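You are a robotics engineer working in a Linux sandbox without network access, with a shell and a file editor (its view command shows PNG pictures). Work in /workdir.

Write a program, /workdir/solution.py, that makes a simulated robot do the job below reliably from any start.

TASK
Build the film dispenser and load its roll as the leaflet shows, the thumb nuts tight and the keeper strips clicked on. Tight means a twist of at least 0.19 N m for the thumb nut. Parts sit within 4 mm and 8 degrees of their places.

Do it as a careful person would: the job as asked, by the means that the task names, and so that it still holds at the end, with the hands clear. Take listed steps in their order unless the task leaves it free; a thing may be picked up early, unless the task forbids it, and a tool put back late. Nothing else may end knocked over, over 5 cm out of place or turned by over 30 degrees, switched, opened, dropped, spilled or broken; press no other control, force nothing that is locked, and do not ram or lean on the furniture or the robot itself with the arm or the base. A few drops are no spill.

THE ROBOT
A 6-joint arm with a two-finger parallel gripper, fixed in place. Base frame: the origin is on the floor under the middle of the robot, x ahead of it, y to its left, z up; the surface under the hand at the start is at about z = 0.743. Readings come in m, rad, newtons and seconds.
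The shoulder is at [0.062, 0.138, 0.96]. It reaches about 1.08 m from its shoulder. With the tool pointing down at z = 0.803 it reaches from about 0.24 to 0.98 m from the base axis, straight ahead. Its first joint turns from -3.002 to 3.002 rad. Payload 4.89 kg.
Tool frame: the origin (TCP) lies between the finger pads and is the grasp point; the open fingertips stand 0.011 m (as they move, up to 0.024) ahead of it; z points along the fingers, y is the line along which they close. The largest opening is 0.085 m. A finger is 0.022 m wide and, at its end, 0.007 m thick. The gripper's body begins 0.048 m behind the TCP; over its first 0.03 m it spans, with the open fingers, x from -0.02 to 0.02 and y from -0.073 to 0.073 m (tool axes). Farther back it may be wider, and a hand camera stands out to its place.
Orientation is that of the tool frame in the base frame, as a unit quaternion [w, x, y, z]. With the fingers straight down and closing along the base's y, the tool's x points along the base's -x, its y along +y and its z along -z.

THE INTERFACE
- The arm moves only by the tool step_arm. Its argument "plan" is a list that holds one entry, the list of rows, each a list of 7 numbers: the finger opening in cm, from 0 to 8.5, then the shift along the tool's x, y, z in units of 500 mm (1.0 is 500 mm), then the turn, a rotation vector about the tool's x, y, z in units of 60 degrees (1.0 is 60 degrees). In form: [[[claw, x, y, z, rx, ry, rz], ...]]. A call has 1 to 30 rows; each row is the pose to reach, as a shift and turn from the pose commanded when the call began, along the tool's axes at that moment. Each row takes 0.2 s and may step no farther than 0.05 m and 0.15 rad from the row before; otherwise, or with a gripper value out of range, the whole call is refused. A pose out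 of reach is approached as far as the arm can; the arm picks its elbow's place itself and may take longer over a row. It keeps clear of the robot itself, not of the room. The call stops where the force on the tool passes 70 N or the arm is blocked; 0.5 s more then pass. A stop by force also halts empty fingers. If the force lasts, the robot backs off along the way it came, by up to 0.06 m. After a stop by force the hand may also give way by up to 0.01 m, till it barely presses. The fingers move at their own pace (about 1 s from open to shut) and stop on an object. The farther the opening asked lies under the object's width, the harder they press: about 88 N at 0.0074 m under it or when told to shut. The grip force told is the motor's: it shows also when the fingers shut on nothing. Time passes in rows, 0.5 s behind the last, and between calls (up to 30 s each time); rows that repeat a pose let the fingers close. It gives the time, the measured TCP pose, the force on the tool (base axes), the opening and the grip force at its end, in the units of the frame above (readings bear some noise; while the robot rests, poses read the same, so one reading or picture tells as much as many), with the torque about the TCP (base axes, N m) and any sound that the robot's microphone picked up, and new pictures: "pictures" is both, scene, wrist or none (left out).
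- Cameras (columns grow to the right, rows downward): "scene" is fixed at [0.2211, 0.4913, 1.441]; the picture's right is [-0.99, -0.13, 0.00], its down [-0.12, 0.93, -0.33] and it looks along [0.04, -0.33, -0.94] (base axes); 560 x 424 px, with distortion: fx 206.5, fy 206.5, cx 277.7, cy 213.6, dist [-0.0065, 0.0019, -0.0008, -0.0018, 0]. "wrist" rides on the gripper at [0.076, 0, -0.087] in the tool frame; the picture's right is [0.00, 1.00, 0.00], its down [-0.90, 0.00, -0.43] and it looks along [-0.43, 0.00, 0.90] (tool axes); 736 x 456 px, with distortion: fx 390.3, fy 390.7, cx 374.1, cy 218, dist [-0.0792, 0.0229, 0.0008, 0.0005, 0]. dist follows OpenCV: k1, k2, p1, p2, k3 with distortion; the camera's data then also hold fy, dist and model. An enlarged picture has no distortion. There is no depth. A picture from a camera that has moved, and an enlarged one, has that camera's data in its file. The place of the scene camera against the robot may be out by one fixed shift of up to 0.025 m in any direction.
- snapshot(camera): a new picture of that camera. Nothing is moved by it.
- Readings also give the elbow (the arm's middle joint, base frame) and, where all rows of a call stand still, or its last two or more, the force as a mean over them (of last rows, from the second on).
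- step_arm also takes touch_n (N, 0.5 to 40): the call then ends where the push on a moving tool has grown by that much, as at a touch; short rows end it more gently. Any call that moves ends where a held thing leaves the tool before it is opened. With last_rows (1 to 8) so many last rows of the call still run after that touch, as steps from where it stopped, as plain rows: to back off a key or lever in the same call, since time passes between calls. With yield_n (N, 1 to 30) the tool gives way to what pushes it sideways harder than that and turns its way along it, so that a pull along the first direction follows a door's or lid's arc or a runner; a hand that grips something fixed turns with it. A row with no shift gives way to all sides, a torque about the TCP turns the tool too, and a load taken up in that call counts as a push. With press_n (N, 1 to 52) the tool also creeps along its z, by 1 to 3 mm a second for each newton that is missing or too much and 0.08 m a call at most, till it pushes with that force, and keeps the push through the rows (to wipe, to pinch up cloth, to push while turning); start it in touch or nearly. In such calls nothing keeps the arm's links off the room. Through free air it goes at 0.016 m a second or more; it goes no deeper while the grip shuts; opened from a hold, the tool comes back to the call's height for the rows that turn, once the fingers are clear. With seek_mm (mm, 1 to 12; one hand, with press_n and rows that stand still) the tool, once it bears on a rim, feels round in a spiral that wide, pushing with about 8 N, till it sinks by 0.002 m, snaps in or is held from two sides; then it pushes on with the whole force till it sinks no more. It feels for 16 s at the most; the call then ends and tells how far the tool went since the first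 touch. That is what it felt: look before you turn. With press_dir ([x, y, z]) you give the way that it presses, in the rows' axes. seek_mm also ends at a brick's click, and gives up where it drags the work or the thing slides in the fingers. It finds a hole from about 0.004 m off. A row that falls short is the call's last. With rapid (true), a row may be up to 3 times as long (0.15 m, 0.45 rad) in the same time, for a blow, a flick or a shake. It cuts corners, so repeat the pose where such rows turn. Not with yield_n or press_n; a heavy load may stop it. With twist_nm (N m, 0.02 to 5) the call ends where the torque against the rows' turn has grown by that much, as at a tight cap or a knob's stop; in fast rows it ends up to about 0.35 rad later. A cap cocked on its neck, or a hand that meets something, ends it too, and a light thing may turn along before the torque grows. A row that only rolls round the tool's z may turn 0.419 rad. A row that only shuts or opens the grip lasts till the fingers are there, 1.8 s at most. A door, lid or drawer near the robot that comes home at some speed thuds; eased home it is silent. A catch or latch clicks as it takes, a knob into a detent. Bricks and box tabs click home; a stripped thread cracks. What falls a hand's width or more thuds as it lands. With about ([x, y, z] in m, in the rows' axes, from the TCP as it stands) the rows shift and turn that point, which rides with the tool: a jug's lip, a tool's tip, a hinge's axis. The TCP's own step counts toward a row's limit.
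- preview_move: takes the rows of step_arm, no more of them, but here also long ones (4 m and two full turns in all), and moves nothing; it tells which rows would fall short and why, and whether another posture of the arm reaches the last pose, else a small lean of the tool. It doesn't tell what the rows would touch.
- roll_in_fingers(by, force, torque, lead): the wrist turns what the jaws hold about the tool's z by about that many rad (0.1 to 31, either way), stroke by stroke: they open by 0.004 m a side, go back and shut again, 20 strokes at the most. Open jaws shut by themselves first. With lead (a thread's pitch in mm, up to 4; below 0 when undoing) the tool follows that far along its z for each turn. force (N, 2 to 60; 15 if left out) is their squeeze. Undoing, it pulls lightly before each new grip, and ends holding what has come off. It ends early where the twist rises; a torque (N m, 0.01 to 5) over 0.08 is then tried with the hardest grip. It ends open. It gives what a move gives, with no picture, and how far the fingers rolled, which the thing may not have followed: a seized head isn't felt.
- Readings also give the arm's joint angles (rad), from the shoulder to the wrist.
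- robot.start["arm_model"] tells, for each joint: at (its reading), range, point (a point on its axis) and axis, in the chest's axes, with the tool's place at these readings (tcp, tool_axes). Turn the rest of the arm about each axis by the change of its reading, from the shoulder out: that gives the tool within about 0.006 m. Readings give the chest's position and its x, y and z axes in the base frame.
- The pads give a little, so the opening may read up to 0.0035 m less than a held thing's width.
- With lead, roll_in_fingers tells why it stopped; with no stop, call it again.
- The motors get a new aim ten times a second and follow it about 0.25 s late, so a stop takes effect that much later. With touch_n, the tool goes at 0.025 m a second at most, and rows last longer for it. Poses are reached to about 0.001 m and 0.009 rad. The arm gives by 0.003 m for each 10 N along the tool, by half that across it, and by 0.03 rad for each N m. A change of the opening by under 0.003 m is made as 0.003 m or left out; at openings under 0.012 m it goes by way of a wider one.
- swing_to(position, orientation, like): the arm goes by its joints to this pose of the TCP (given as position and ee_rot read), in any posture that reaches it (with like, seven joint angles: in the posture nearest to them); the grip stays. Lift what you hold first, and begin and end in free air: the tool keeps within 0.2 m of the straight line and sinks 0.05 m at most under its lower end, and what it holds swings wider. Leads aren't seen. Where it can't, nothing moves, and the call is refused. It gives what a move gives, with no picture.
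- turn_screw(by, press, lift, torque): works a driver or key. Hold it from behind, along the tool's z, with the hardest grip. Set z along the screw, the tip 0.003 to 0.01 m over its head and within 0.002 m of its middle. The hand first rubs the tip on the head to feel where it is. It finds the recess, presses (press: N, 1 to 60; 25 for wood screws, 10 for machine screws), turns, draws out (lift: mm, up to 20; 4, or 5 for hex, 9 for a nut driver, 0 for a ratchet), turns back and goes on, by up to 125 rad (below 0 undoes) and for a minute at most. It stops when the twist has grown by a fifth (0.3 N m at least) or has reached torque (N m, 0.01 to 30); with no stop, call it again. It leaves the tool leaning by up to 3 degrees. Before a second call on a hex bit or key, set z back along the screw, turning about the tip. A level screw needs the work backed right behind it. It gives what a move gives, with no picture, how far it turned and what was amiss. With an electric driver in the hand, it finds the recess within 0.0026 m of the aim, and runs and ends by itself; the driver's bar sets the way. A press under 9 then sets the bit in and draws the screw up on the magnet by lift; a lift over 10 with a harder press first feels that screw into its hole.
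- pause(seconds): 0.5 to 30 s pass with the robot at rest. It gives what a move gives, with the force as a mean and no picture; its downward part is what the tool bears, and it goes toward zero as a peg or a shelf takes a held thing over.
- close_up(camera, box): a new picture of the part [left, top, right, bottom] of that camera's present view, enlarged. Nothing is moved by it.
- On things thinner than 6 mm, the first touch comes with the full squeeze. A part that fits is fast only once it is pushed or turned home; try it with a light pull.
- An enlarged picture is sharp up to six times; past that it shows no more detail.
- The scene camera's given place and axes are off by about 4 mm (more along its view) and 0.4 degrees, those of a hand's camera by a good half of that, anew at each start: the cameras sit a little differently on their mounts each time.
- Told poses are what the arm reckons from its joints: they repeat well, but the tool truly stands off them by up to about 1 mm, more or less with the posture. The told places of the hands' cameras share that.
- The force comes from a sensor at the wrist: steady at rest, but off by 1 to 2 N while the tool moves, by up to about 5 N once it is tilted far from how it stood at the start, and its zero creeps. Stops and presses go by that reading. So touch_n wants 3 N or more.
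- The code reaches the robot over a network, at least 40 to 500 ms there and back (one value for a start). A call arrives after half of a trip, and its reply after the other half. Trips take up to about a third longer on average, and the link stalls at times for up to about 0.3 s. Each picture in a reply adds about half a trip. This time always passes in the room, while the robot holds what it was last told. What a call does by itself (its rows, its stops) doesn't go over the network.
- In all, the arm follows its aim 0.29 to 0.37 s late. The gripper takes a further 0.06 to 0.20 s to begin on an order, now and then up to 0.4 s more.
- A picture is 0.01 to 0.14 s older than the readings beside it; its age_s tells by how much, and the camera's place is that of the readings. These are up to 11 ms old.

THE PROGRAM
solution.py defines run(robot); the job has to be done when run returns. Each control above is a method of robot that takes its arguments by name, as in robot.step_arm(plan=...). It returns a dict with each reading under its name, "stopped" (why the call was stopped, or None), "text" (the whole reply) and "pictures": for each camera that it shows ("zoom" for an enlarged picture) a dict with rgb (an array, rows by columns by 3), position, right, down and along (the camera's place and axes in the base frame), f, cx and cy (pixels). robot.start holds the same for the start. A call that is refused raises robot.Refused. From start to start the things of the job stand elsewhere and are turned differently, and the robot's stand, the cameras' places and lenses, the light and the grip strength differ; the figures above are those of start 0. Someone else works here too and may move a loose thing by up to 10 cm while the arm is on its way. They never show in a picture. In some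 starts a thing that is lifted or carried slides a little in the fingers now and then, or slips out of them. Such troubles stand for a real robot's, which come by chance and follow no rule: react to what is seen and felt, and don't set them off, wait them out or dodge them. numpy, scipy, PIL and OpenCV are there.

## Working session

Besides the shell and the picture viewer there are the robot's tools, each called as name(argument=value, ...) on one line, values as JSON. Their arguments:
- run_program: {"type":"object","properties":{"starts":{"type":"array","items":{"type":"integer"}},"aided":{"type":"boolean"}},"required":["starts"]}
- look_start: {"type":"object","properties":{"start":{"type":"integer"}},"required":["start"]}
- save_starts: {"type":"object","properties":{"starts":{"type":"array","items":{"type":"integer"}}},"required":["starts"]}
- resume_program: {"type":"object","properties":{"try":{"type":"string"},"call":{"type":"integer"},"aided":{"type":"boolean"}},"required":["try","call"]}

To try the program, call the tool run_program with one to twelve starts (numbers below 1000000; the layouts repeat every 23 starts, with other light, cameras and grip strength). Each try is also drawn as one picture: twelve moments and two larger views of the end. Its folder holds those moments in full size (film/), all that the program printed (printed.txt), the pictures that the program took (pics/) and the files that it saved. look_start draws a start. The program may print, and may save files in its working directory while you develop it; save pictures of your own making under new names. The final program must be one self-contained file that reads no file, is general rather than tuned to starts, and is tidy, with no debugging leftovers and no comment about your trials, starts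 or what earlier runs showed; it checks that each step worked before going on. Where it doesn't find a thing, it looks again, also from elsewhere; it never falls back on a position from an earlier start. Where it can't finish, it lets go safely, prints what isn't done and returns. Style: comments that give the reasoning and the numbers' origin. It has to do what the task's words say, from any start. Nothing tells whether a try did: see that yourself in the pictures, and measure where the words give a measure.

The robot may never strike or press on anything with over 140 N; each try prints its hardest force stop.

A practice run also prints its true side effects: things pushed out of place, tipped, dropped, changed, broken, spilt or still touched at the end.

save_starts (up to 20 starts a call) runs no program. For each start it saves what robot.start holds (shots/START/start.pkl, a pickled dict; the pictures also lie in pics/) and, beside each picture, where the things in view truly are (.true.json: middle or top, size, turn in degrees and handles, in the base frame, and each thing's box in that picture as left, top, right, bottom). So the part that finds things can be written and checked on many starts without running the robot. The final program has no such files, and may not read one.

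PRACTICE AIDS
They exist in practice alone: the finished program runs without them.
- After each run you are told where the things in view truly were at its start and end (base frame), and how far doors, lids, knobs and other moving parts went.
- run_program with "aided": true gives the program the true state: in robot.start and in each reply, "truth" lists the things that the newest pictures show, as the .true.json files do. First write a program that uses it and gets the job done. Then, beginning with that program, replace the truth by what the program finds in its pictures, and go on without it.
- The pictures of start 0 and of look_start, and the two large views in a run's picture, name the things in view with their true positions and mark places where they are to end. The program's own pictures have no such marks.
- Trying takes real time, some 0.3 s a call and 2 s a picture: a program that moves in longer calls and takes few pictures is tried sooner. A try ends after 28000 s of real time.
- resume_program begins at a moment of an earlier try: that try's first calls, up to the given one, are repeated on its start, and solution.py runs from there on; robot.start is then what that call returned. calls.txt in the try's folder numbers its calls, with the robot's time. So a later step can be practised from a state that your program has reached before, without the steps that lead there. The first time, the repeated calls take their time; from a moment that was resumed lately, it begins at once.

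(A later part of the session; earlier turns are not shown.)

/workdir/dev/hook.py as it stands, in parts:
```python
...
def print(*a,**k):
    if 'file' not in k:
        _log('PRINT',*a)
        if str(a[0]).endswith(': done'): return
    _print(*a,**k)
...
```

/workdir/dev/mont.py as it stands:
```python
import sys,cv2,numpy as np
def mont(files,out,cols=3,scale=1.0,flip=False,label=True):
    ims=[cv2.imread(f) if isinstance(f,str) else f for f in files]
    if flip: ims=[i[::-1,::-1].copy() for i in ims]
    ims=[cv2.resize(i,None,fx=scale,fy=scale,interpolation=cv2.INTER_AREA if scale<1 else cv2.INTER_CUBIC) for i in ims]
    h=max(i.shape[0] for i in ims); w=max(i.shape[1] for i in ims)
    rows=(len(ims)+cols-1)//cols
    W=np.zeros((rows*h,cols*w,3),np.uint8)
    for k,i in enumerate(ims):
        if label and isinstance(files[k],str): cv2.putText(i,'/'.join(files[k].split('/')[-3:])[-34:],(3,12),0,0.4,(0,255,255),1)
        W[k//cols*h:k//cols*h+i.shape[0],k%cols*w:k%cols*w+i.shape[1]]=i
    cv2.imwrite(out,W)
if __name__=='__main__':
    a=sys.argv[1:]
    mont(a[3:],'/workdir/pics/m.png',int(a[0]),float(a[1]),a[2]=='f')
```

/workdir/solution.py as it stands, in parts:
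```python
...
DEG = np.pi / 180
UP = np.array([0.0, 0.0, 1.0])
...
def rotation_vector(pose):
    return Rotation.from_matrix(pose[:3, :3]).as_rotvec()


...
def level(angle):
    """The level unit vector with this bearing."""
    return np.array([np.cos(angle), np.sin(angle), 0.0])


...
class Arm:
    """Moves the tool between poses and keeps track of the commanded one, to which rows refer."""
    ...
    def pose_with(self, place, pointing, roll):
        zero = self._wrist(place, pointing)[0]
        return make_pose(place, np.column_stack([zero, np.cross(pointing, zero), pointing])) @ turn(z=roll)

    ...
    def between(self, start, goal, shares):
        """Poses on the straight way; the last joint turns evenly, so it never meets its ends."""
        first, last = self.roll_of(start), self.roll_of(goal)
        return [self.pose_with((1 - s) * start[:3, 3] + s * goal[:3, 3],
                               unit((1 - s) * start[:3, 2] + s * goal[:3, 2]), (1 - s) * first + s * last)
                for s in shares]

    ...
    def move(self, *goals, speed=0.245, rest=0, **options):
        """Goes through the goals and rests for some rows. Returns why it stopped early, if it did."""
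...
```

```bash
cd /workdir; grep "robot's body" runs/03*/log.txt | sed 's/F \[.*out of reach, approached as far as the arm can//' | cut -c1-120 | awk '{k=$1; sub(/:.*/,"",k); print}' | awk '!s[$5 $6 $7 $8]++' ; python3 - <<'E'
import pickle,glob,numpy as np
for s in (0,1,2,3,13):
    d=pickle.load(open(f'/workdir/shots/{s}/start.pkl','rb'))
    print(s,d['chest position'],np.round(d['arm_model']['point'][0],3), d['position'])
d=pickle.load(open(f'/workdir/shots/0/start.pkl','rb'))
for k,v in d['arm_model'].items(): print(k,np.round(v,3).tolist())
E
```

```text
runs/030_start20/log.txt:[91 195s]    step_arm {} [ 258.2  300.6 1091.4] : row 18 (row 18: the arm would meet the robot'
runs/030_start20/log.txt:[772 1694s]    step_arm {} [ 259.   299.8 1090.5] : row 18 (row 18: the arm would meet the robo
runs/030_start20/log.txt:[896 1911s]    step_arm {} [ 258.7  300.4 1090.8] : row 18 (row 18: the arm would meet the robo
runs/030_start20/log.txt:[1027 2169s]    step_arm {} [ 258.7  299.6 1090.2] : row 18 (row 18: the arm would meet the rob
runs/030_start20/log.txt:[1158 2425s]    step_arm {} [ 258.8  300.8 1090.6] : row 18 (row 18: the arm would meet the rob
runs/030_start22/log.txt:[340 733s]    step_arm {} [ 258.1  307.4 1088.6] : row 17 (row 17: the arm would meet the robot
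runs/030_start24/log.txt:[93 204s]    step_arm {} [ 247.5  272.4 1086.9] : row 16 (row 16: the arm would meet the robot'
runs/030_start24/log.txt:[95 207s]    step_arm {} [ 249.9  276.7 1087. ] : row 1 (row 1: the arm would meet the robot's 
runs/030_start24/log.txt:[546 1292s]    step_arm {} [ 248.5  273.7 1085.3] : row 16 (row 16: the arm would meet the robo
runs/030_start24/log.txt:[548 1295s]    step_arm {} [ 249.4  274.6 1085.3] : row 1 (row 1: the arm would meet the robot'
runs/030_start24/log.txt:[847 1899s]    step_arm {} [ 247.5  271.7 1086.2] : row 16 (row 16: the arm would meet the robo
runs/030_start24/log.txt:[849 1901s]    step_arm {} [ 249.2  274.9 1086.2] : row 1 (row 1: the arm would meet the robot'
runs/030_start24/log.txt:[976 2156s]    step_arm {} [ 248.8  273.7 1085.8] : row 16 (row 16: the arm would meet the robo
runs/030_start24/log.txt:[978 2158s]    step_arm {} [ 250.6  277.1 1085.6] : row 1 (row 1: the arm would meet the robot'
runs/030_start24/log.txt:[1105 2414s]    step_arm {} [ 248.3  272.  1085.9] : row 16 (row 16: the arm would meet the rob
runs/030_start24/log.txt:[1234 2672s]    step_arm {} [ 247.5  271.7 1086.7] : row 16 (row 16: the arm would meet the rob
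runs/030_start24/log.txt:[1236 2674s]    step_arm {} [ 249.4  275.3 1086.7] : row 1 (row 1: the arm would meet the robot
runs/030_start26/log.txt:[456 929s]    step_arm {} [ 249.   327.3 1101.2] : row 17 (row 17: the arm would meet the robot
runs/030_start26/log.txt:[828 1549s]    step_arm {} [ 250.   326.5 1101.1] : row 17 (row 17: the arm would meet the robo
runs/030_start26/log.txt:[964 1769s]    step_arm {} [ 250.4  325.8 1101.3] : row 17 (row 17: the arm would meet the robo
runs/030_start26/log.txt:[1100 1990s]    step_arm {} [ 250.6  326.7 1101.5] : row 17 (row 17: the arm would meet the rob
runs/030_start26/log.txt:[1236 2209s]    step_arm {} [ 250.1  326.4 1101.3] : row 17 (row 17: the arm would meet the rob
runs/030_start29/log.txt:[488 1142s]    step_arm {} [ 233.2  344.5 1087.3] : row 16 (row 16: the arm would meet the robo
runs/030_start40/log.txt:[6 11s]    step_arm {} [ 183.4  378.1 1109.8] : row 10 (row 10: the arm would meet the robot's 
runs/030_start40/log.txt:[433 1017s]    step_arm {} [ 180.2  379.5 1111.8] : row 11 (row 11: the arm would meet the robo
runs/030_start40/log.txt:[849 1928s]    step_arm {} [ 180.6  378.8 1108.4] : row 11 (row 11: the arm would meet the robo
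runs/030_start40/log.txt:[981 2199s]    step_arm {} [ 178.7  380.5 1108.7] : row 11 (row 11: the arm would meet the robo
runs/030_start40/log.txt:[1113 2465s]    step_arm {} [ 186.2  376.6 1108.8] : row 11 (row 11: the arm would meet the rob
runs/030_start40/log.txt:[1255 2780s]    step_arm {} [ 187.   375.7 1107.6] : row 11 (row 11: the arm would meet the rob
runs/031_start11/log.txt:[6 9s]    step_arm {} [ 249.8  276.1 1101.6] : row 9 (row 9: the arm would meet the robot's bod
runs/031_start17/log.txt:[6 10s]    step_arm {} [ 181.2  378.3 1114.1] : row 9 (row 9: the arm would meet the robot's bo
runs/033_start13/log.txt:[221 383s]    step_arm {} [ 154.8 -564.4  794.1] : row 2 (row 2: the arm would meet the robot's
runs/033_start13/log.txt:[222 384s]    step_arm {} [ 155.1 -564.6  795.3] : row 1 (row 1: the arm would meet the robot's
runs/033_start13/log.txt:[250 431s]    step_arm {} [ 125.5 -593.9  825.1] : row 2 (row 2: the arm would meet the robot's
runs/033_start13/log.txt:[278 478s]    step_arm {} [ 145.2 -570.   787.2] : row 2 (row 2: the arm would meet the robot's
runs/033_start13/log.txt:[279 479s]    step_arm {} [ 145.6 -570.2  787.9] : row 1 (row 1: the arm would meet the robot's
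runs/033_start13/log.txt:[436 753s]    step_arm {} [ 149.5 -567.9  790.3] : row 2 (row 2: the arm would meet the robot's
runs/033_start13/log.txt:[437 754s]    step_arm {} [ 149.6 -568.   790.2] : row 1 (row 1: the arm would meet the robot's
runs/033_start17/log.txt:[6 10s]    step_arm {} [ 181.4  378.4 1114. ] : row 9 (row 9: the arm would meet the robot's bo
runs/034_start230/log.txt:[437 999s]    step_arm {} [ 256.4  285.6 1087.3] : row 15 (row 15: the arm would meet the robo
runs/034_start231/log.txt:[92 212s]    step_arm {} [ 251.   276.7 1092.6] : row 16 (row 16: the arm would meet the robot
runs/034_start231/log.txt:[94 215s]    step_arm {} [ 251.3  276.7 1092.6] : row 1 (row 1: the arm would meet the robot's
runs/034_start232/log.txt:[335 864s]    step_arm {} [ 227.8  250.1 1107.8] : row 1 (row 1: the arm would meet the robot'
runs/034_start233/log.txt:[94 189s]    step_arm {} [ 247.8  329.5 1103.1] : row 17 (row 17: the arm would meet the robot
runs/034_start233/log.txt:[577 1280s]    step_arm {} [ 248.7  328.4 1102.3] : row 17 (row 17: the arm would meet the rob
runs/034_start234/log.txt:[92 212s]    step_arm {} [ 241.   337.1 1105. ] : row 18 (row 18: the arm would meet the robot
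runs/034_start234/log.txt:[538 1388s]    step_arm {} [ 241.   336.6 1105.9] : row 18 (row 18: the arm would meet the rob
runs/034_start236/log.txt:[408 972s]    step_arm {} [ 234.9  341.6 1090.8] : row 16 (row 16: the arm would meet the robo
0 [-0.0001, 0.0001, 0.96] [0.06 0.   0.  ] [0.5355, 0.1267, 1.0796]
1 [0.0001, -0.0001, 0.9599] [0.06 0.   0.  ] [0.3254, 0.5427, 1.0723]
2 [0.0, -0.0, 0.9599] [0.06 0.   0.  ] [0.2919, 0.3543, 1.0039]
3 [0.0001, -0.0001, 0.9599] [0.06 0.   0.  ] [0.3765, 0.3233, 1.0203]
13 [0.0, 0.0, 0.96] [0.06 0.   0.  ] [0.4749, -0.3925, 1.0863]
at [-0.016, -0.032, 0.0, 1.764, 1.733, 1.571, -0.016]
range [[-2.967, 2.967], [-1.658, 1.955], [0.0, 0.0], [0.035, 2.862], [-1.152, 4.765], [-2.967, 2.967], [-3.054, 3.054]]
point [[0.06, 0.0, 0.0], [0.062, 0.138, 0.0], [0.062, 0.138, 0.0], [0.047, 0.007, 0.425], [0.434, 0.001, 0.362], [0.436, 0.128, 0.362], [0.536, 0.126, 0.262]]
axis [[0.0, 0.0, 1.0], [0.016, 1.0, 0.0], [0.0, 0.0, 0.0], [0.016, 1.0, 0.0], [-0.016, -1.0, 0.0], [-1.0, 0.016, -0.0], [0.0, -0.0, -1.0]]Traceback (most recent call last):
  File "<stdin>", line 6, in <module>
    return _wrapfunc(a, 'round', decimals=decimals, out=out)
    return _wrapit(obj, method, *args, **kwds)
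    result = getattr(arr, method)(*args, **kwds)
numpy._core._exceptions._UFuncOutputCastingError: Cannot cast ufunc 'multiply' output from dtype('float64') to dtype('bool') with casting rule 'same_kind'
```

View /workdir/runs/034_start232/film/07_837s.png

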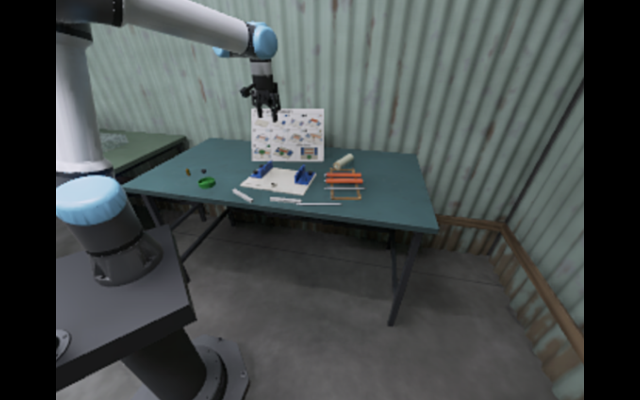

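```bash
cd /workdir; cat > dev/maptest.py <<'E'

def run(robot):
    arm=Arm(robot); 
    def prev(pose):
        step=inverse(arm.commanded)@pose
        poses=arm.between(arm.commanded,pose,np.linspace(0,1,9)[1:])
        rows=[]
        for p in poses:
            s=inverse(arm.commanded)@p; rows.append([8.5,*(s[:3,3]/0.5),*(rotation_vector(s)/(60*DEG))])
        return robot.preview_move(plan=[np.array(rows).tolist()])
    out=open('map.txt','w')
    for b in (0,30,55,75,100,130,75,0,-30,-55,-80,-100,-130):
        arm.move(arm.pose_with(arm.shoulder*(1,1,0)+0.6*level(b*DEG)+1.15*UP,-UP,0),rest=2)
        for z in (0.77,0.9,1.0,1.1,1.2):
            a=arm.pose_with(arm.shoulder*(1,1,0)+0.6*level(b*DEG)+z*UP,-UP,0)
            poses=[arm.pose_with(arm.shoulder*(1,1,0)+r*level(b*DEG)+z*UP,-UP,0) for r in np.arange(0.6,0.21,-0.02)]
            rows=[]
            for p in poses:
                s=inverse(arm.commanded)@p; rows.append([8.5,*(s[:3,3]/0.5),*(rotation_vector(s)/(60*DEG))])
            r=robot.preview_move(plan=[np.array(rows).tolist()])
            print(b,z,r['text'].replace('\n',' | ')[:400],file=out,flush=True)
E
cat src/*.py dev/maptest.py > solution.py
```

```text
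(no output)
```

run_program(starts=[232], aided=true)

```text
start 232: the program ran to its end; ended at 54 s after 78 calls; force stops 0; side effects: none; picture: runs/035_start232/film.png
truly, at the start (base frame, m): dispenser base middle [0.635, 0.281, 0.758], turned -51.0 degrees; side cheek middle [0.446, 0.495, 0.765], turned -167.0 degrees; side cheek middle [0.499, 0.63, 0.765], turned 48.0 degrees; cradle roller middle [0.854, 0.076, 0.764], turned -36.0 degrees; guide bar middle [0.669, 0.005, 0.749], turned -34.0 degrees; cradle roller middle [0.888, 0.123, 0.764], turned -36.0 degrees; guide bar middle [0.823, 0.032, 0.759], turned -36.0 degrees; narrow film roll middle [0.987, 0.241, 0.767], turned 22.0 degrees; dish post middle [0.29, 0.586, 0.761], turned -89.0 degrees; cup dish middle [0.341, 0.434, 0.754], turned -117.0 degrees; thumb nut middle [0.255, 0.512, 0.752], turned -155.0 degrees; thumb nut middle [0.357, 0.57, 0.752], turned 123.0 degrees; thumb nut middle [0.337, 0.612, 0.752], turned 145.0 degrees; thumb nut middle [0.41, 0.604, 0.752], turned 75.0 degrees; keeper strip middle [0.439, 0.242, 0.749], turned 15.0 degrees; keeper strip middle [0.571, 0.108, 0.749], turned 45.0 degrees
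truly, at the end (base frame, m): dispenser base middle [0.635, 0.281, 0.758], turned -51.0 degrees; side cheek middle [0.446, 0.495, 0.765], turned -167.0 degrees; side cheek middle [0.499, 0.63, 0.765], turned 48.0 degrees; cradle roller middle [0.854, 0.076, 0.764], turned -36.0 degrees; guide bar middle [0.669, 0.005, 0.749], turned -34.0 degrees; cradle roller middle [0.888, 0.123, 0.764], turned -36.0 degrees; guide bar middle [0.823, 0.032, 0.759], turned -36.0 degrees; narrow film roll middle [0.987, 0.241, 0.767], turned 22.0 degrees; dish post middle [0.29, 0.586, 0.761], turned -89.0 degrees; cup dish middle [0.341, 0.434, 0.754], turned -117.0 degrees; thumb nut middle [0.357, 0.57, 0.752], turned 123.0 degrees; thumb nut middle [0.337, 0.612, 0.752], turned 145.0 degrees; thumb nut middle [0.41, 0.604, 0.752], turned 75.0 degrees; keeper strip middle [0.439, 0.242, 0.749], turned 15.0 degrees; keeper strip middle [0.571, 0.108, 0.749], turned 45.0 degrees
```

```bash
cd /workdir; head -3 runs/035_start232/map.txt; cut -c1-150 runs/035_start232/map.txt
```

```text
0 0.77 would fall short: row 18, 19, 20 (row 18: the arm would meet the robot's body; short by 0.013 m and 0.035 rad; no clear posture reaches the last pose from here; it does with the tool turned by [-0.035, 0.262, 0.0] rad about the base axes)
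0 0.9 every row is in reach
0 1.0 every row is in reach
0 0.77 would fall short: row 18, 19, 20 (row 18: the arm would meet the robot's body; short by 0.013 m and 0.035 rad; no clear posture reaches the las
0 0.9 every row is in reach
0 1.0 every row is in reach
0 1.1 every row is in reach
0 1.2 every row is in reach
30 0.77 would fall short: row 18, 19, 20 (row 18: the arm would meet the robot's body; short by 0.013 m and 0.035 rad; no clear posture reaches the la
30 0.9 every row is in reach
30 1.0 every row is in reach
30 1.1 every row is in reach
30 1.2 every row is in reach
55 0.77 would fall short: row 18, 19, 20 (row 18: the arm would meet the robot's body; short by 0.013 m and 0.035 rad; no clear posture reaches the la
55 0.9 every row is in reach
55 1.0 every row is in reach
55 1.1 every row is in reach
55 1.2 every row is in reach
75 0.77 would fall short: row 18, 19, 20 (row 18: the arm would meet the robot's body; short by 0.014 m and 0.035 rad; no clear posture reaches the la
75 0.9 would fall short: row 15, 16, 17, 18, 19, 20 (row 15: the arm would meet the robot's body; short by 0.008 m and 0.017 rad; no clear posture rea
75 1.0 would fall short: row 13, 14, 15, 16, 17, 18, 19, 20 (row 13: the arm would meet the robot's body; short by 0.019 m and 0.017 rad; no clear pos
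75 1.1 would fall short: row 12, 13, 14, 15, 16, 17, 18, 19, 20 (row 12: the arm would meet the robot's body; short by 0.019 m and 0.017 rad; no clear
75 1.2 would fall short: row 12, 13, 14, 15, 16, 17, 18, 19, 20 (row 12: the arm would meet the robot's body; short by 0.014 m and 0.017 rad; no clear
100 0.77 would fall short: row 18, 19, 20 (row 18: the arm would meet the robot's body; short by 0.014 m and 0.035 rad; no clear posture reaches the l
100 0.9 would fall short: row 14, 15, 16, 17, 18, 19, 20 (row 14: the arm would meet the robot's body; short by 0.005 m and 0.0 rad; no clear posture 
100 1.0 would fall short: row 12, 13, 14, 15, 16, 17, 18, 19, 20 (row 12: the arm would meet the robot's body; short by 0.021 m and 0.017 rad; no clea
100 1.1 would fall short: row 10, 11, 12, 13, 14, 15, 16, 17, 18, 19, 20 (row 10: the arm would meet the robot's body; short by 0.004 m and 0.0 rad; a
100 1.2 would fall short: row 11, 12, 13, 14, 15, 16, 17, 18, 19, 20 (row 11: the arm would meet the robot's body; short by 0.02 m and 0.017 rad; anot
130 0.77 would fall short: row 18, 19, 20 (row 18: the arm would meet the robot's body; short by 0.014 m and 0.035 rad; no clear posture reaches the l
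130 0.9 would fall short: row 11, 12, 13, 14, 15, 16, 17, 18, 19, 20 (row 11: the arm would meet the robot's body; short by 0.02 m and 0.017 rad; no c
130 1.0 would fall short: row 8, 9, 10, 11, 12, 13, 14, 15, 16, 17, 18, 19, 20 (row 8: the arm would meet the robot's body; short by 0.022 m and 0.017
130 1.1 would fall short: row 6, 7, 8, 9, 10, 11, 12, 13, 14, 15, 16, 17, 18, 19, 20 (row 6: the arm would meet the robot's body; short by 0.009 m and
130 1.2 would fall short: row 6, 7, 8, 9, 10, 11, 12, 13, 14, 15, 16, 17, 18, 19, 20 (row 6: the arm would meet the robot's body; short by 0.006 m and
75 0.77 would fall short: row 18, 19, 20 (row 18: the arm would meet the robot's body; short by 0.014 m and 0.035 rad; no clear posture reaches the la
75 0.9 would fall short: row 15, 16, 17, 18, 19, 20 (row 15: the arm would meet the robot's body; short by 0.008 m and 0.017 rad; no clear posture rea
75 1.0 would fall short: row 13, 14, 15, 16, 17, 18, 19, 20 (row 13: the arm would meet the robot's body; short by 0.019 m and 0.017 rad; no clear pos
75 1.1 would fall short: row 12, 13, 14, 15, 16, 17, 18, 19, 20 (row 12: the arm would meet the robot's body; short by 0.019 m and 0.017 rad; no clear
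75 1.2 would fall short: row 12, 13, 14, 15, 16, 17, 18, 19, 20 (row 12: the arm would meet the robot's body; short by 0.014 m and 0.017 rad; no clear
0 0.77 would fall short: row 18, 19, 20 (row 18: the arm would meet the robot's body; short by 0.013 m and 0.035 rad; no clear posture reaches the las
0 0.9 every row is in reach
0 1.0 every row is in reach
0 1.1 every row is in reach
0 1.2 every row is in reach
-30 0.77 would fall short: row 18, 19, 20 (row 18: the arm would meet the robot's body; short by 0.013 m and 0.035 rad; no clear posture reaches the l
-30 0.9 every row is in reach
-30 1.0 every row is in reach
-30 1.1 every row is in reach
-30 1.2 every row is in reach
-55 0.77 would fall short: row 18, 19, 20 (row 18: the arm would meet the robot's body; short by 0.013 m and 0.035 rad; no clear posture reaches the l
-55 0.9 every row is in reach
-55 1.0 every row is in reach
-55 1.1 every row is in reach
-55 1.2 every row is in reach
-80 0.77 would fall short: row 18, 19, 20 (row 18: the arm would meet the robot's body; short by 0.013 m and 0.035 rad; no clear posture reaches the l
-80 0.9 every row is in reach
-80 1.0 every row is in reach
-80 1.1 every row is in reach
-80 1.2 would fall short: row 11, 12, 13, 14, 15, 16, 17, 18, 19, 20 (row 11: the arm would meet the robot's body; short by 0.018 m and 0.017 rad; ano
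-100 0.77 would fall short: row 1, 2, 3, 4, 5, 6, 7, 8, 9, 10, 11, 12, 13, 14, 15, 16, 17, 18, 19, 20 (row 1: the arm would meet the robot's body; sho
-100 0.9 would fall short: row 1, 2, 3, 4, 5, 6, 7, 8, 9, 10, 11, 12, 13, 14, 15, 16, 17, 18, 19, 20 (row 1: the arm would meet the robot's body; shor
-100 1.0 would fall short: row 1, 5, 6, 7, 8, 9, 10, 11, 12, 13, 14, 15, 16, 17, 18, 19, 20 (row 1: the arm would meet the robot's body; short by 0.08
-100 1.1 would fall short: row 5, 6, 7, 8, 9, 10, 11, 12, 13, 14, 15, 16, 17, 18, 19, 20 (row 5: the arm would meet the robot's body; short by 0.009 m
-100 1.2 would fall short: row 1, 5, 6, 7, 8, 9, 10, 11, 12, 13, 14, 15, 16, 17, 18, 19, 20 (row 1: the arm would meet the robot's body; short by 0.02
-130 0.77 would fall short: row 1, 2, 3, 4, 5, 6, 7, 8, 9, 10, 11, 12, 13, 14, 15, 16, 17, 18, 19, 20 (row 1: the arm would meet the robot's body; sho
-130 0.9 would fall short: row 1, 2, 3, 4, 5, 6, 7, 8, 9, 10, 11, 12, 13, 14, 15, 16, 17, 18, 19, 20 (row 1: the arm would meet the robot's body; shor
-130 1.0 would fall short: row 1, 2, 3, 4, 5, 6, 7, 8, 9, 10, 11, 12, 13, 14, 15, 16, 17, 18, 19, 20 (row 1: the arm would meet the robot's body; shor
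-130 1.1 would fall short: row 1, 2, 3, 4, 5, 6, 7, 8, 9, 10, 11, 12, 13, 14, 15, 16, 17, 18, 19, 20 (row 1: the arm would meet the robot's body; shor
-130 1.2 would fall short: row 1, 2, 3, 4, 5, 6, 7, 8, 9, 10, 11, 12, 13, 14, 15, 16, 17, 18, 19, 20 (row 1: the arm would meet the robot's body; shor
```

```bash
cd /workdir; python3 - <<'E'
import pickle,glob,numpy as np,os,json
for s in range(23):
    p=f'/workdir/shots/{s}/start.pkl'
    if not os.path.exists(p): continue
    d=pickle.load(open(p,'rb'))
    T=json.load(open(glob.glob(f'/workdir/shots/{s}/pics/*scene.true.json')[0]))
    T=T if isinstance(T,list) else T.get('things',T)
    P=np.array([t.get('centre',t.get('middle')) for t in T if t['name']!='leaflet'])[:,:2]-(0.06,0)
    b=np.degrees(np.arctan2(P[:,1],P[:,0])); r=np.hypot(*P.T)
    print(s,np.round(d['pictures']['scene']['position'],2),np.round(d['position'],2),'bearing %.0f..%.0f'%(b.min(),b.max()),'rmin %.2f at %.0f'%(r.min(),b[r.argmin()]),'rmin(b>55) %.2f'%(r[b>55].min() if (b>55).any() else 0))
E
```

```text
0 [0.22 0.49 1.44] [0.54 0.13 1.08] bearing 1..73 rmin 0.45 at 55 rmin(b>55) 0.45
1 [ 0.39 -0.63  1.44] [0.33 0.54 1.07] bearing 3..66 rmin 0.42 at 44 rmin(b>55) 0.49
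2 [ 0.23 -0.63  1.29] [0.29 0.35 1.  ] bearing 0..69 rmin 0.45 at 33 rmin(b>55) 0.52
3 [0.22 0.64 1.44] [0.38 0.32 1.02] bearing 13..80 rmin 0.51 at 55 rmin(b>55) 0.55
4 [ 0.41 -0.63  1.45] [0.36 0.31 1.02] bearing 5..73 rmin 0.55 at 56 rmin(b>55) 0.55
5 [ 0.41 -0.48  1.28] [0.4  0.4  1.02] bearing 2..71 rmin 0.53 at 46 rmin(b>55) 0.60
6 [ 0.22 -0.63  1.44] [0.44 0.22 1.07] bearing 4..84 rmin 0.49 at 53 rmin(b>55) 0.60
7 [0.07 0.65 1.45] [ 0.55 -0.27  1.02] bearing -3..62 rmin 0.56 at 47 rmin(b>55) 0.58
8 [0.07 0.65 1.29] [0.52 0.21 1.04] bearing -0..76 rmin 0.49 at 59 rmin(b>55) 0.49
9 [0.07 0.65 1.44] [0.53 0.19 1.02] bearing -5..73 rmin 0.53 at 36 rmin(b>55) 0.53
10 [ 0.24 -0.48  1.3 ] [0.5  0.22 1.05] bearing 9..72 rmin 0.59 at 48 rmin(b>55) 0.67
11 [ 0.07 -0.48  1.29] [0.49 0.42 1.02] bearing -4..64 rmin 0.46 at 52 rmin(b>55) 0.58
12 [0.4  0.49 1.44] [0.34 0.29 0.98] bearing -1..69 rmin 0.43 at 54 rmin(b>55) 0.55
13 [0.4  0.48 1.45] [ 0.47 -0.39  1.09] bearing -62..6 rmin 0.47 at -62 rmin(b>55) 0.00
14 [0.07 0.5  1.28] [0.44 0.37 1.06] bearing 1..64 rmin 0.51 at 29 rmin(b>55) 0.52
15 [ 0.41 -0.63  1.46] [0.61 0.06 1.05] bearing 11..75 rmin 0.49 at 37 rmin(b>55) 0.51
16 [0.4  0.64 1.43] [0.18 0.51 0.98] bearing 6..69 rmin 0.58 at 38 rmin(b>55) 0.64
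17 [ 0.06 -0.63  1.46] [0.42 0.28 1.05] bearing 5..66 rmin 0.48 at 34 rmin(b>55) 0.59
18 [ 0.23 -0.63  1.46] [ 0.58 -0.01  1.01] bearing 7..63 rmin 0.54 at 54 rmin(b>55) 0.57
19 [0.06 0.64 1.45] [ 0.42 -0.19  1.02] bearing 0..71 rmin 0.46 at 48 rmin(b>55) 0.50
20 [0.23 0.64 1.29] [0.41 0.27 1.09] bearing -4..61 rmin 0.46 at 48 rmin(b>55) 0.51
21 [ 0.06 -0.62  1.3 ] [0.26 0.45 1.04] bearing 8..75 rmin 0.53 at 60 rmin(b>55) 0.53
22 [0.06 0.5  1.44] [0.6  0.18 1.06] bearing 2..76 rmin 0.43 at 39 rmin(b>55) 0.49
```

View /workdir/runs/035_start232/film.png

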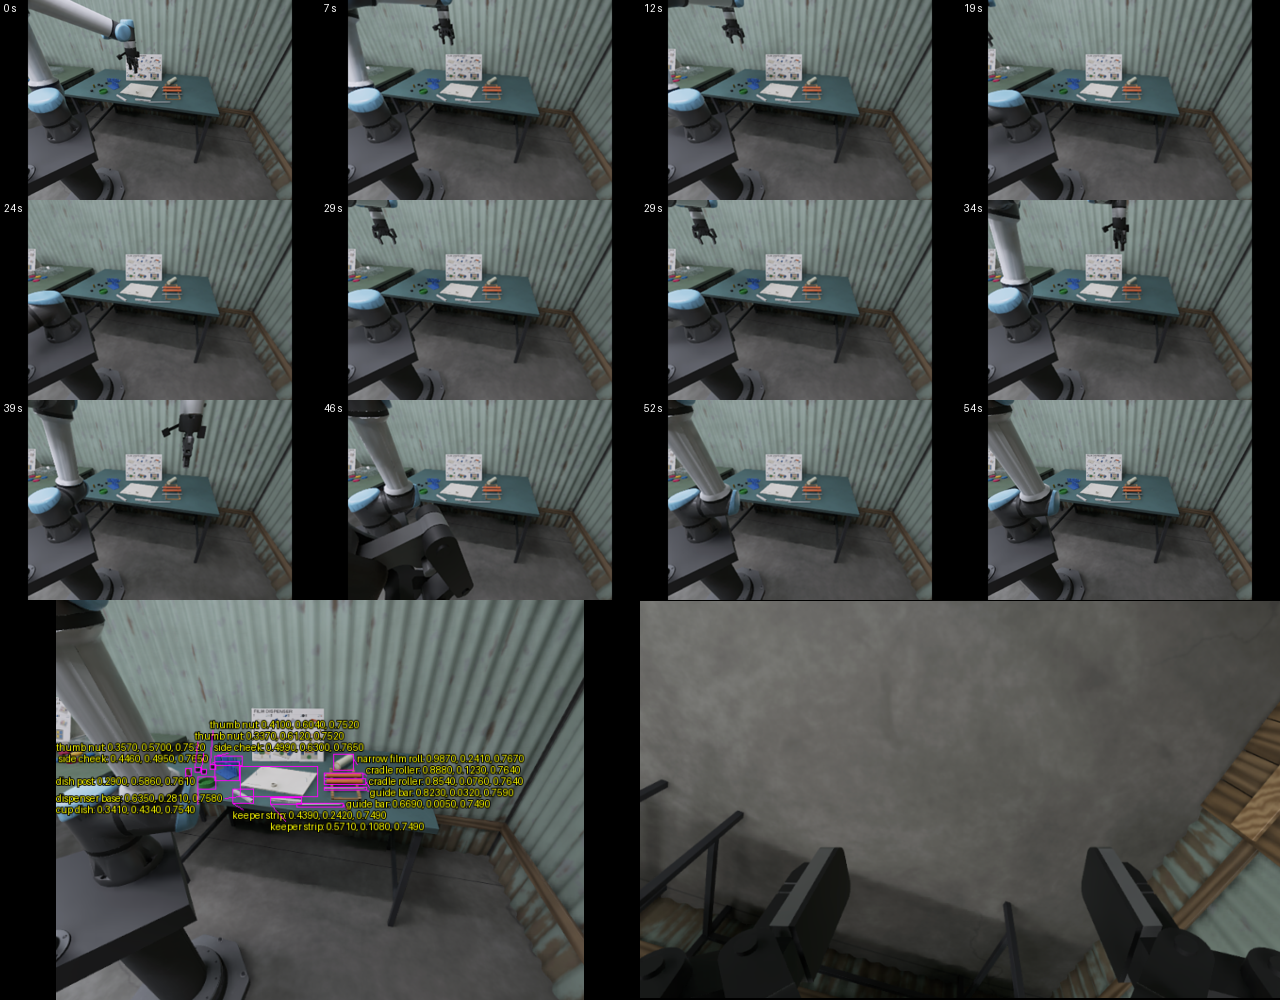

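```bash
cd /workdir; cat dev/lib.py | head -60; python3 dev/mont.py 1 1.6 n runs/034_start232/o0560.jpg
```

```text
import itertools,functools,cv2,numpy as np,pickle,glob,sys,time
from types import SimpleNamespace
from scipy.spatial.transform import Rotation
import copy
from scipy.spatial import cKDTree
from scipy.optimize import least_squares
sys.path.insert(0,'/workdir/dev')
from mont import mont
np.set_printoptions(suppress=True,precision=3,linewidth=200)
PIXEL_ORIGIN=0.5
for f in sorted(glob.glob('/workdir/src/*.py')): exec(compile(open(f).read(),f,'exec'))
def overlay(probes,pic=None,k=1):
    pic=pic or probes[0].picture
    im=cv2.resize(pic.rgb[:,:,::-1],None,fx=k,fy=k,interpolation=cv2.INTER_CUBIC)
    for p in probes:
        ok,off=p.matches(1.5)
        for q,o in zip(p.pixels,ok): cv2.circle(im,tuple(int(round(v*16)) for v in (q+.5)*k-.5),14,(0,255,0) if o else (0,0,255),-1,cv2.LINE_AA,4)
    return im
load=lambda f:pickle.load(open(f,'rb'))
MOUNT=make_pose([0.0770,-0.0003,-0.0862],np.column_stack([[0,1,0],[-0.9027,0,-0.4302],[-0.4302,0,0.9027]]))
def finger_shape(w):
    s=Shape(); s.boxes=hand_shape(w).boxes[:10]; return s
def wpic(f,C=np.eye(4),w=85):
    d=load(f); p=Picture(d,C); p.hand=[Body('hand',p.told@inverse(MOUNT),MM,finger_shape(w))]; p.data=d; return p

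def log_of(st):
    L=load(glob.glob(f'/workdir/runs/02[45]_start{st}/log.pkl')[0]); out=[]
    for tag,d,pose,T in L:
        if tag!='touch': d=dict(d); d['rgb']=cv2.imdecode(d['rgb'],1)
        out.append((tag,d,pose,T))
    return out
STARTS=[115,116,117,119,120,121,123,124,125,128,130,134,136,137]
NAME={'base':'dispenser base','cheek':'side cheek','nut':'thumb nut','keeper':'keeper strip','post':'dish post','dish':'cup dish','roller':'cradle roller','bar':'guide bar','roll':'narrow film roll'}
KIND={v:k for k,v in NAME.items()}
def true_body(kind,t,S):
    z=t['centre'][2] if kind in RODS else t['foot_top_z'][0]
    return Body(kind,shift(*t['centre'][:2],z)@turn(z=(t['yaw']-(90 if kind in('cheek','keeper') else 0))*DEG),S)
def P(l,C=np.eye(4)): return Picture(l[1],C,[Body('hand',l[2],MM,hand_shape(85,True))])
def world_of(st):
    L=log_of(st); bp,S,C=load('/workdir/dev/cal.pkl')[st]; T={}
    for l in L:
        if l[0]!='touch':
            for t in l[3] or []:
                if t['name'] in KIND and t['name']!='dispenser base': T[t['name'],round(t['centre'][0],2),round(t['centre'][1],2)]=t
    parts=[]
    for t in T.values():
        b=true_body(KIND[t['name']],t,S); b.truth=t
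        if not any(o.kind==b.kind and length(o.place-b.place)<0.008 for o in parts): parts.append(b)
    return L,Body('base',bp,S),C,parts


def fake(st): return SimpleNamespace(start=load(f'/workdir/shots/{st%23}/start.pkl'),Refused=KeyError)
@functools.lru_cache(None)
def shots(run): return load(f'/workdir/runs/{run}/shots.pkl')
def shot(run,n,C=None):
    s=shots(run)[n]; d=dict(s['data']); d['rgb']=cv2.imread(sorted(glob.glob(f'/workdir/runs/{run}/pics/*.png'),key=lambda f:int(f.split('/')[-1].split('_')[0]))[list(shots(run)).index(n)-len(shots(run))])[:,:,::-1].copy()
    return Picture(d,s['C'] if C is None else C,[Body('hand',s['tool'],MM,hand_shape(int(round(s['width']/MM)),True))])
def state(run,n):
    """builder as it was at picture n"""
    s=shots(run)[n]; B=Builder(fake(int(run.split('start')[1]))); w=B.world; un=lambda t:t and Body(*t)
```

View /workdir/pics/m.png

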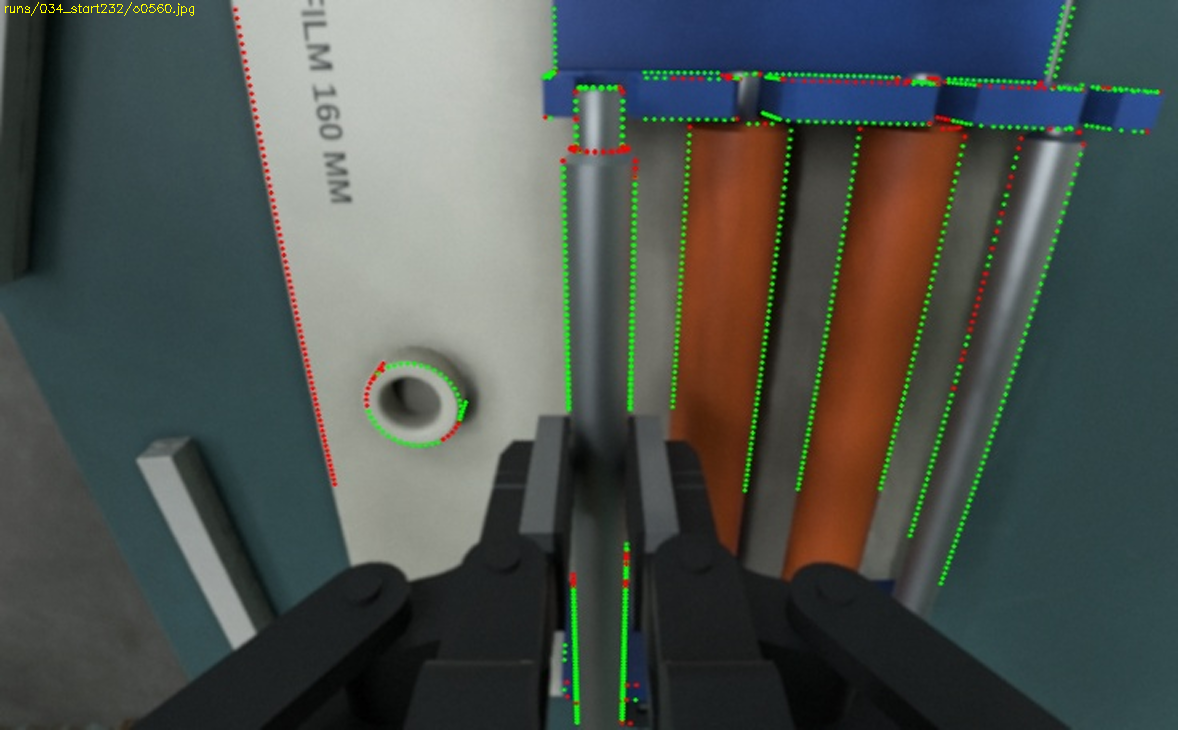

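```bash
cd /workdir; sed -n 60,80p dev/lib.py; cat src/40_camera.py | sed -n 60,219p
```

```text
    s=shots(run)[n]; B=Builder(fake(int(run.split('start')[1]))); w=B.world; un=lambda t:t and Body(*t)
    w.base=un(s['base']); w.held=un(s['held']); w.fitted={k:un(v) for k,v in s['fitted'].items()}; w.loose={un(b):q for b,q in s['loose']}
    sh=Shape(); sh.boxes=s['leaflet'][2]; w.leaflet=Body('leaflet',*s['leaflet'][:2],sh)
    if s['colours']: B.eyes.colours=Colours.__new__(Colours); vars(B.eyes.colours).update(s['colours'])
    B.eyes.bench=s['bench']; B.eyes.mount_error=s['C']; B.arm.pose=B.arm.commanded=s['tool']; B.arm.width=s['width']; return B
def truths(run,n,kind=None):
    s=shots(run)[n]; return [t for t in s['truth'] or [] if kind is None or t['name']==NAME[kind]]
        seen = self.contains(self.project(points), border)
        for body in [*self.hand, *others]:
            if seen.any():
                seen[seen] = ~body.shape.hides(body.to_own(points[seen]), body.to_own(self.eye), 0.8)
        return seen

    def silhouette(self, bodies, grown=0):
        """The pixels that these bodies cover, grown by so many pixels."""
        mask = np.zeros(self.rgb.shape[:2], np.uint8)
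        for body in bodies:
            for skin in skins_of(body.shape):
                in_camera = apply(inverse(self.pose), body.to_world(skin))
                pixels = self.to_pixels(in_camera[in_camera[:, 2] > 0.01]).round().astype(np.int32)
                if len(pixels):
                    cv2.fillConvexPoly(mask, cv2.convexHull(pixels), 1)
        return cv2.dilate(mask, disc(grown))

    def hand_mask(self):
        return self.silhouette(self.hand, 4)

    def slopes(self, shrink):
        """Colour gradients of the picture, shrunk that many times, and the size of their grain.

        They are taken of the logarithm, so that an edge counts alike in light and in shade."""
        if shrink not in self._slopes:
            image = np.log(self.rgb.astype(np.float32) + 25)
            image = cv2.GaussianBlur(image, (0, 0), 0.7 * shrink)[::shrink, ::shrink]
            across, down = (cv2.Scharr(image, -1, *order, scale=1 / 32) for order in ((1, 0), (0, 1)))
            self._slopes[shrink] = across, down, float(np.median(length(across[::3, ::3])))
        return self._slopes[shrink]


def disc(radius):
    return cv2.getStructuringElement(cv2.MORPH_ELLIPSE, (2 * int(radius) + 1,) * 2)


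def sample(image, pixels):
    return cv2.remap(image, pixels.astype(np.float32), None, cv2.INTER_LINEAR, borderMode=cv2.BORDER_REPLICATE)


class EdgeProbe:
    """A body's visible edge points in one picture, with the picture's edges beside each.

    offsets (pixels along the normal) and strengths (0 to 1) list the likeliest edges per point;
    rates tells how each point moves along its normal as the body shifts and turns in frame."""

    def __init__(self, body, frame, picture, others, shrink, reach):
        self.picture, self.shrink = picture, shrink
        self.pixel = max(body.distance(picture.eye), 0.08) / picture.focal[0]
        eye = body.to_own(picture.eye)
        points, directions = body.shape.edge_points(eye, min(5 * self.pixel / body.scale * np.sqrt(shrink), 4.0))
        keep = ~body.shape.hides(points, eye, -0.15)
        facing = keep.sum()
        keep[keep] = picture.shows(body.to_world(points[keep]), others, 3 * shrink)
        self.share_seen = keep.sum() / max(facing, 1)
        self.points = points[keep]
        self.pixels = picture.project(body.to_world(self.points))
        tangents = unit(picture.project(body.to_world(self.points + 0.1 * directions[keep])) - self.pixels)
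        self.normals = tangents[:, ::-1] * (1, -1)
        in_frame = apply(inverse(frame), body.to_world(self.points))
        moved = [picture.project(apply(frame @ nudge(1e-5 * change), in_frame)) for change in np.eye(6)]
        self.rates = np.column_stack([((m - self.pixels) * self.normals).sum(1) / 1e-5 for m in moved])
        self.offsets = self.strengths = np.zeros((0, 6))
        if keep.any():
            self._find_edges(tangents, shrink, reach)

    def _find_edges(self, tangents, shrink, reach):
        across, down, grain = self.picture.slopes(shrink)
        line = self.pixels[:, None] / shrink + np.arange(-reach, reach + 1)[:, None] * self.normals[:, None]
        gx, gy = (np.mean([sample(slope, line + side * tangents[:, None]) for side in (-1.5, 0, 1.5)], 0)
                  for slope in (across, down))
        nx, ny = self.normals[:, 0, None, None], self.normals[:, 1, None, None]
        steep, askew = length(gx * nx + gy * ny), length(gx * ny - gy * nx)
        before, peak, after = steep[:, :-2], steep[:, 1:-1], steep[:, 2:]
        clear = np.maximum(peak - 2 * askew[:, 1:-1] - grain, 0)
        strength = clear / (clear + 0.02) * ((peak > before) & (peak >= after))
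        offset = np.arange(1 - reach, reach) + 0.5 * (after - before) / np.maximum(2 * peak - before - after, 1e-6)
        best = np.argsort(-strength, 1)[:, :6]
        self.strengths = np.take_along_axis(strength, best, 1)
        self.offsets = np.take_along_axis(offset, best, 1) * shrink * (self.strengths > 0)

    def matches(self, within):
        """The points that have an edge within so many pixels, and that edge's offset."""
        near = self.strengths * (np.abs(self.offsets) < within)
        best = near.argmax(1)[:, None]
        return np.take_along_axis(near, best, 1)[:, 0] > 0.2, np.take_along_axis(self.offsets, best, 1)[:, 0]


class Fit:
    """The pose near body.pose at which the body's edges lie best on those of the pictures.

    spread gives the doubt about that pose along and about the axes of frame, by default the
    body's own (m, rad; 0 holds it fixed). Many trial poses are weighed on shrunk pictures, so
    that a neighbouring edge can't trap the search, and the best is refined on ever finer ones.
    The riders move with the body and lend it their edges; the others only hide edges.
    support is the share of the visible edge points that end right on an edge; it tells which of
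    two fits is better. presence counts those that end near one; it tells whether the body is there."""

    def __init__(self, body, pictures, spread, others=(), frame=None, riders=()):
        spread, frame = np.asarray(spread, float), body.pose if frame is None else frame

        def probe(motion, shrinks, reach):
            group = [member.moved(motion) for member in (body, *riders)]
            return [EdgeProbe(member, frame, picture, [*others, *(b for b in group if b is not member)], shrink, reach)
                    for member in group for picture, shrink in zip(pictures, shrinks)]

        motion, total, whole = np.eye(4), np.zeros(6), np.ones(len(pictures), int)
        moves = [length(p.rates * spread) for p in probe(motion, whole, 4)]
        doubt = np.array([np.percentile(np.concatenate([[1.0], *moves[k::len(pictures)]]), 80)
                          for k in range(len(pictures))])
        # The search covers 2.5 times the doubt in at most 24 pixels of the shrunk picture.
        shrinks = 2 ** np.clip(np.ceil(np.log2(np.maximum(doubt, 0.1) * 2.5 / 24)), 0, 3).astype(int)
        reach = int(np.clip(max(doubt / shrinks) * 2.5, 6, 24))
        for stage in range(int(np.log2(shrinks.max())) + 3):
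            probes = probe(motion, shrinks, reach)
            if sum(len(p.points) for p in probes) < 8:
                break
            total += self._best_step(probes, spread, total, reach, search=stage == 0)
            motion = frame @ nudge(total * spread) @ inverse(frame)
            shrinks, reach = np.maximum(shrinks // (2 if stage else 1), 1), 6
        self.body, self.change, self.probes = body.moved(motion), total * spread, probe(motion, whole, 6)
        # Edges are rounded by some tenths of a millimetre, which shows in enlarged pictures.
        found = [np.concatenate([p.matches(max(pixels, slack / p.pixel))[0] for p in self.probes])
                 for pixels, slack in ((1.2, 0.35 * MM), (2.5, 1.2 * MM))]
        self.support, self.presence = np.mean(found, 1) if len(found[0]) >= 8 else (0.0, 0.0)
        self.count = len(found[0])
        self.share_seen = max(p.share_seen for p in self.probes[:len(pictures)])

    @staticmethod
    def _best_step(probes, spread, so_far, reach, search):
        """The change of pose, in units of spread, that the probes' edges favour."""
        rates = np.vstack([p.rates / p.shrink for p in probes]) * spread
        offsets = np.vstack([p.offsets / p.shrink for p in probes]).astype(np.float32)
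        strengths = np.vstack([p.strengths for p in probes]).astype(np.float32)
        if search:
            thin = slice(None, None, len(rates) // 300 + 1)
            rates, offsets, strengths = rates[thin], offsets[thin], strengths[thin]
        # Neighbouring points err alike, so all of them count as 60 independent ones at most.
        weight, no_edge = min(1.0, 60 / len(rates)), 0.15

        def weigh(steps, blur):
            miss = offsets - (steps @ rates.T).astype(np.float32)[..., None]
            pull = strengths * np.exp(-0.5 * (miss / np.float32(blur)) ** 2)
            likelihood = pull.sum(-1) + no_edge
            merit = weight * np.log(pull.max(-1) + no_edge).sum(-1) - 0.5 * ((steps + so_far) ** 2).sum(-1)
            return merit, pull / likelihood[..., None]

        steps, blurs = np.zeros((1, 6)), [2.0, 1.5, 1.0, 1.0, 0.8, 0.8]
        if search:
            trials = np.random.default_rng(0).normal(size=(1200, 6)) * (spread > 0)
            blurs = np.geomspace(max(reach / 7, 1.5), 0.9, 8)
            steps = np.vstack([steps, trials[np.argsort(-weigh(trials, blurs[0])[0])[:40]]])
        for blur in blurs:
            share = weigh(steps, blur)[1] * weight / blur ** 2
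            stiffness = (rates.T * share.sum(-1)[:, None]) @ rates + np.eye(6)
            steps = np.linalg.solve(stiffness, ((share * offsets).sum(-1) @ rates - so_far)[..., None])[..., 0]
        return steps[weigh(steps, blurs[-1])[0].argmax()]
```

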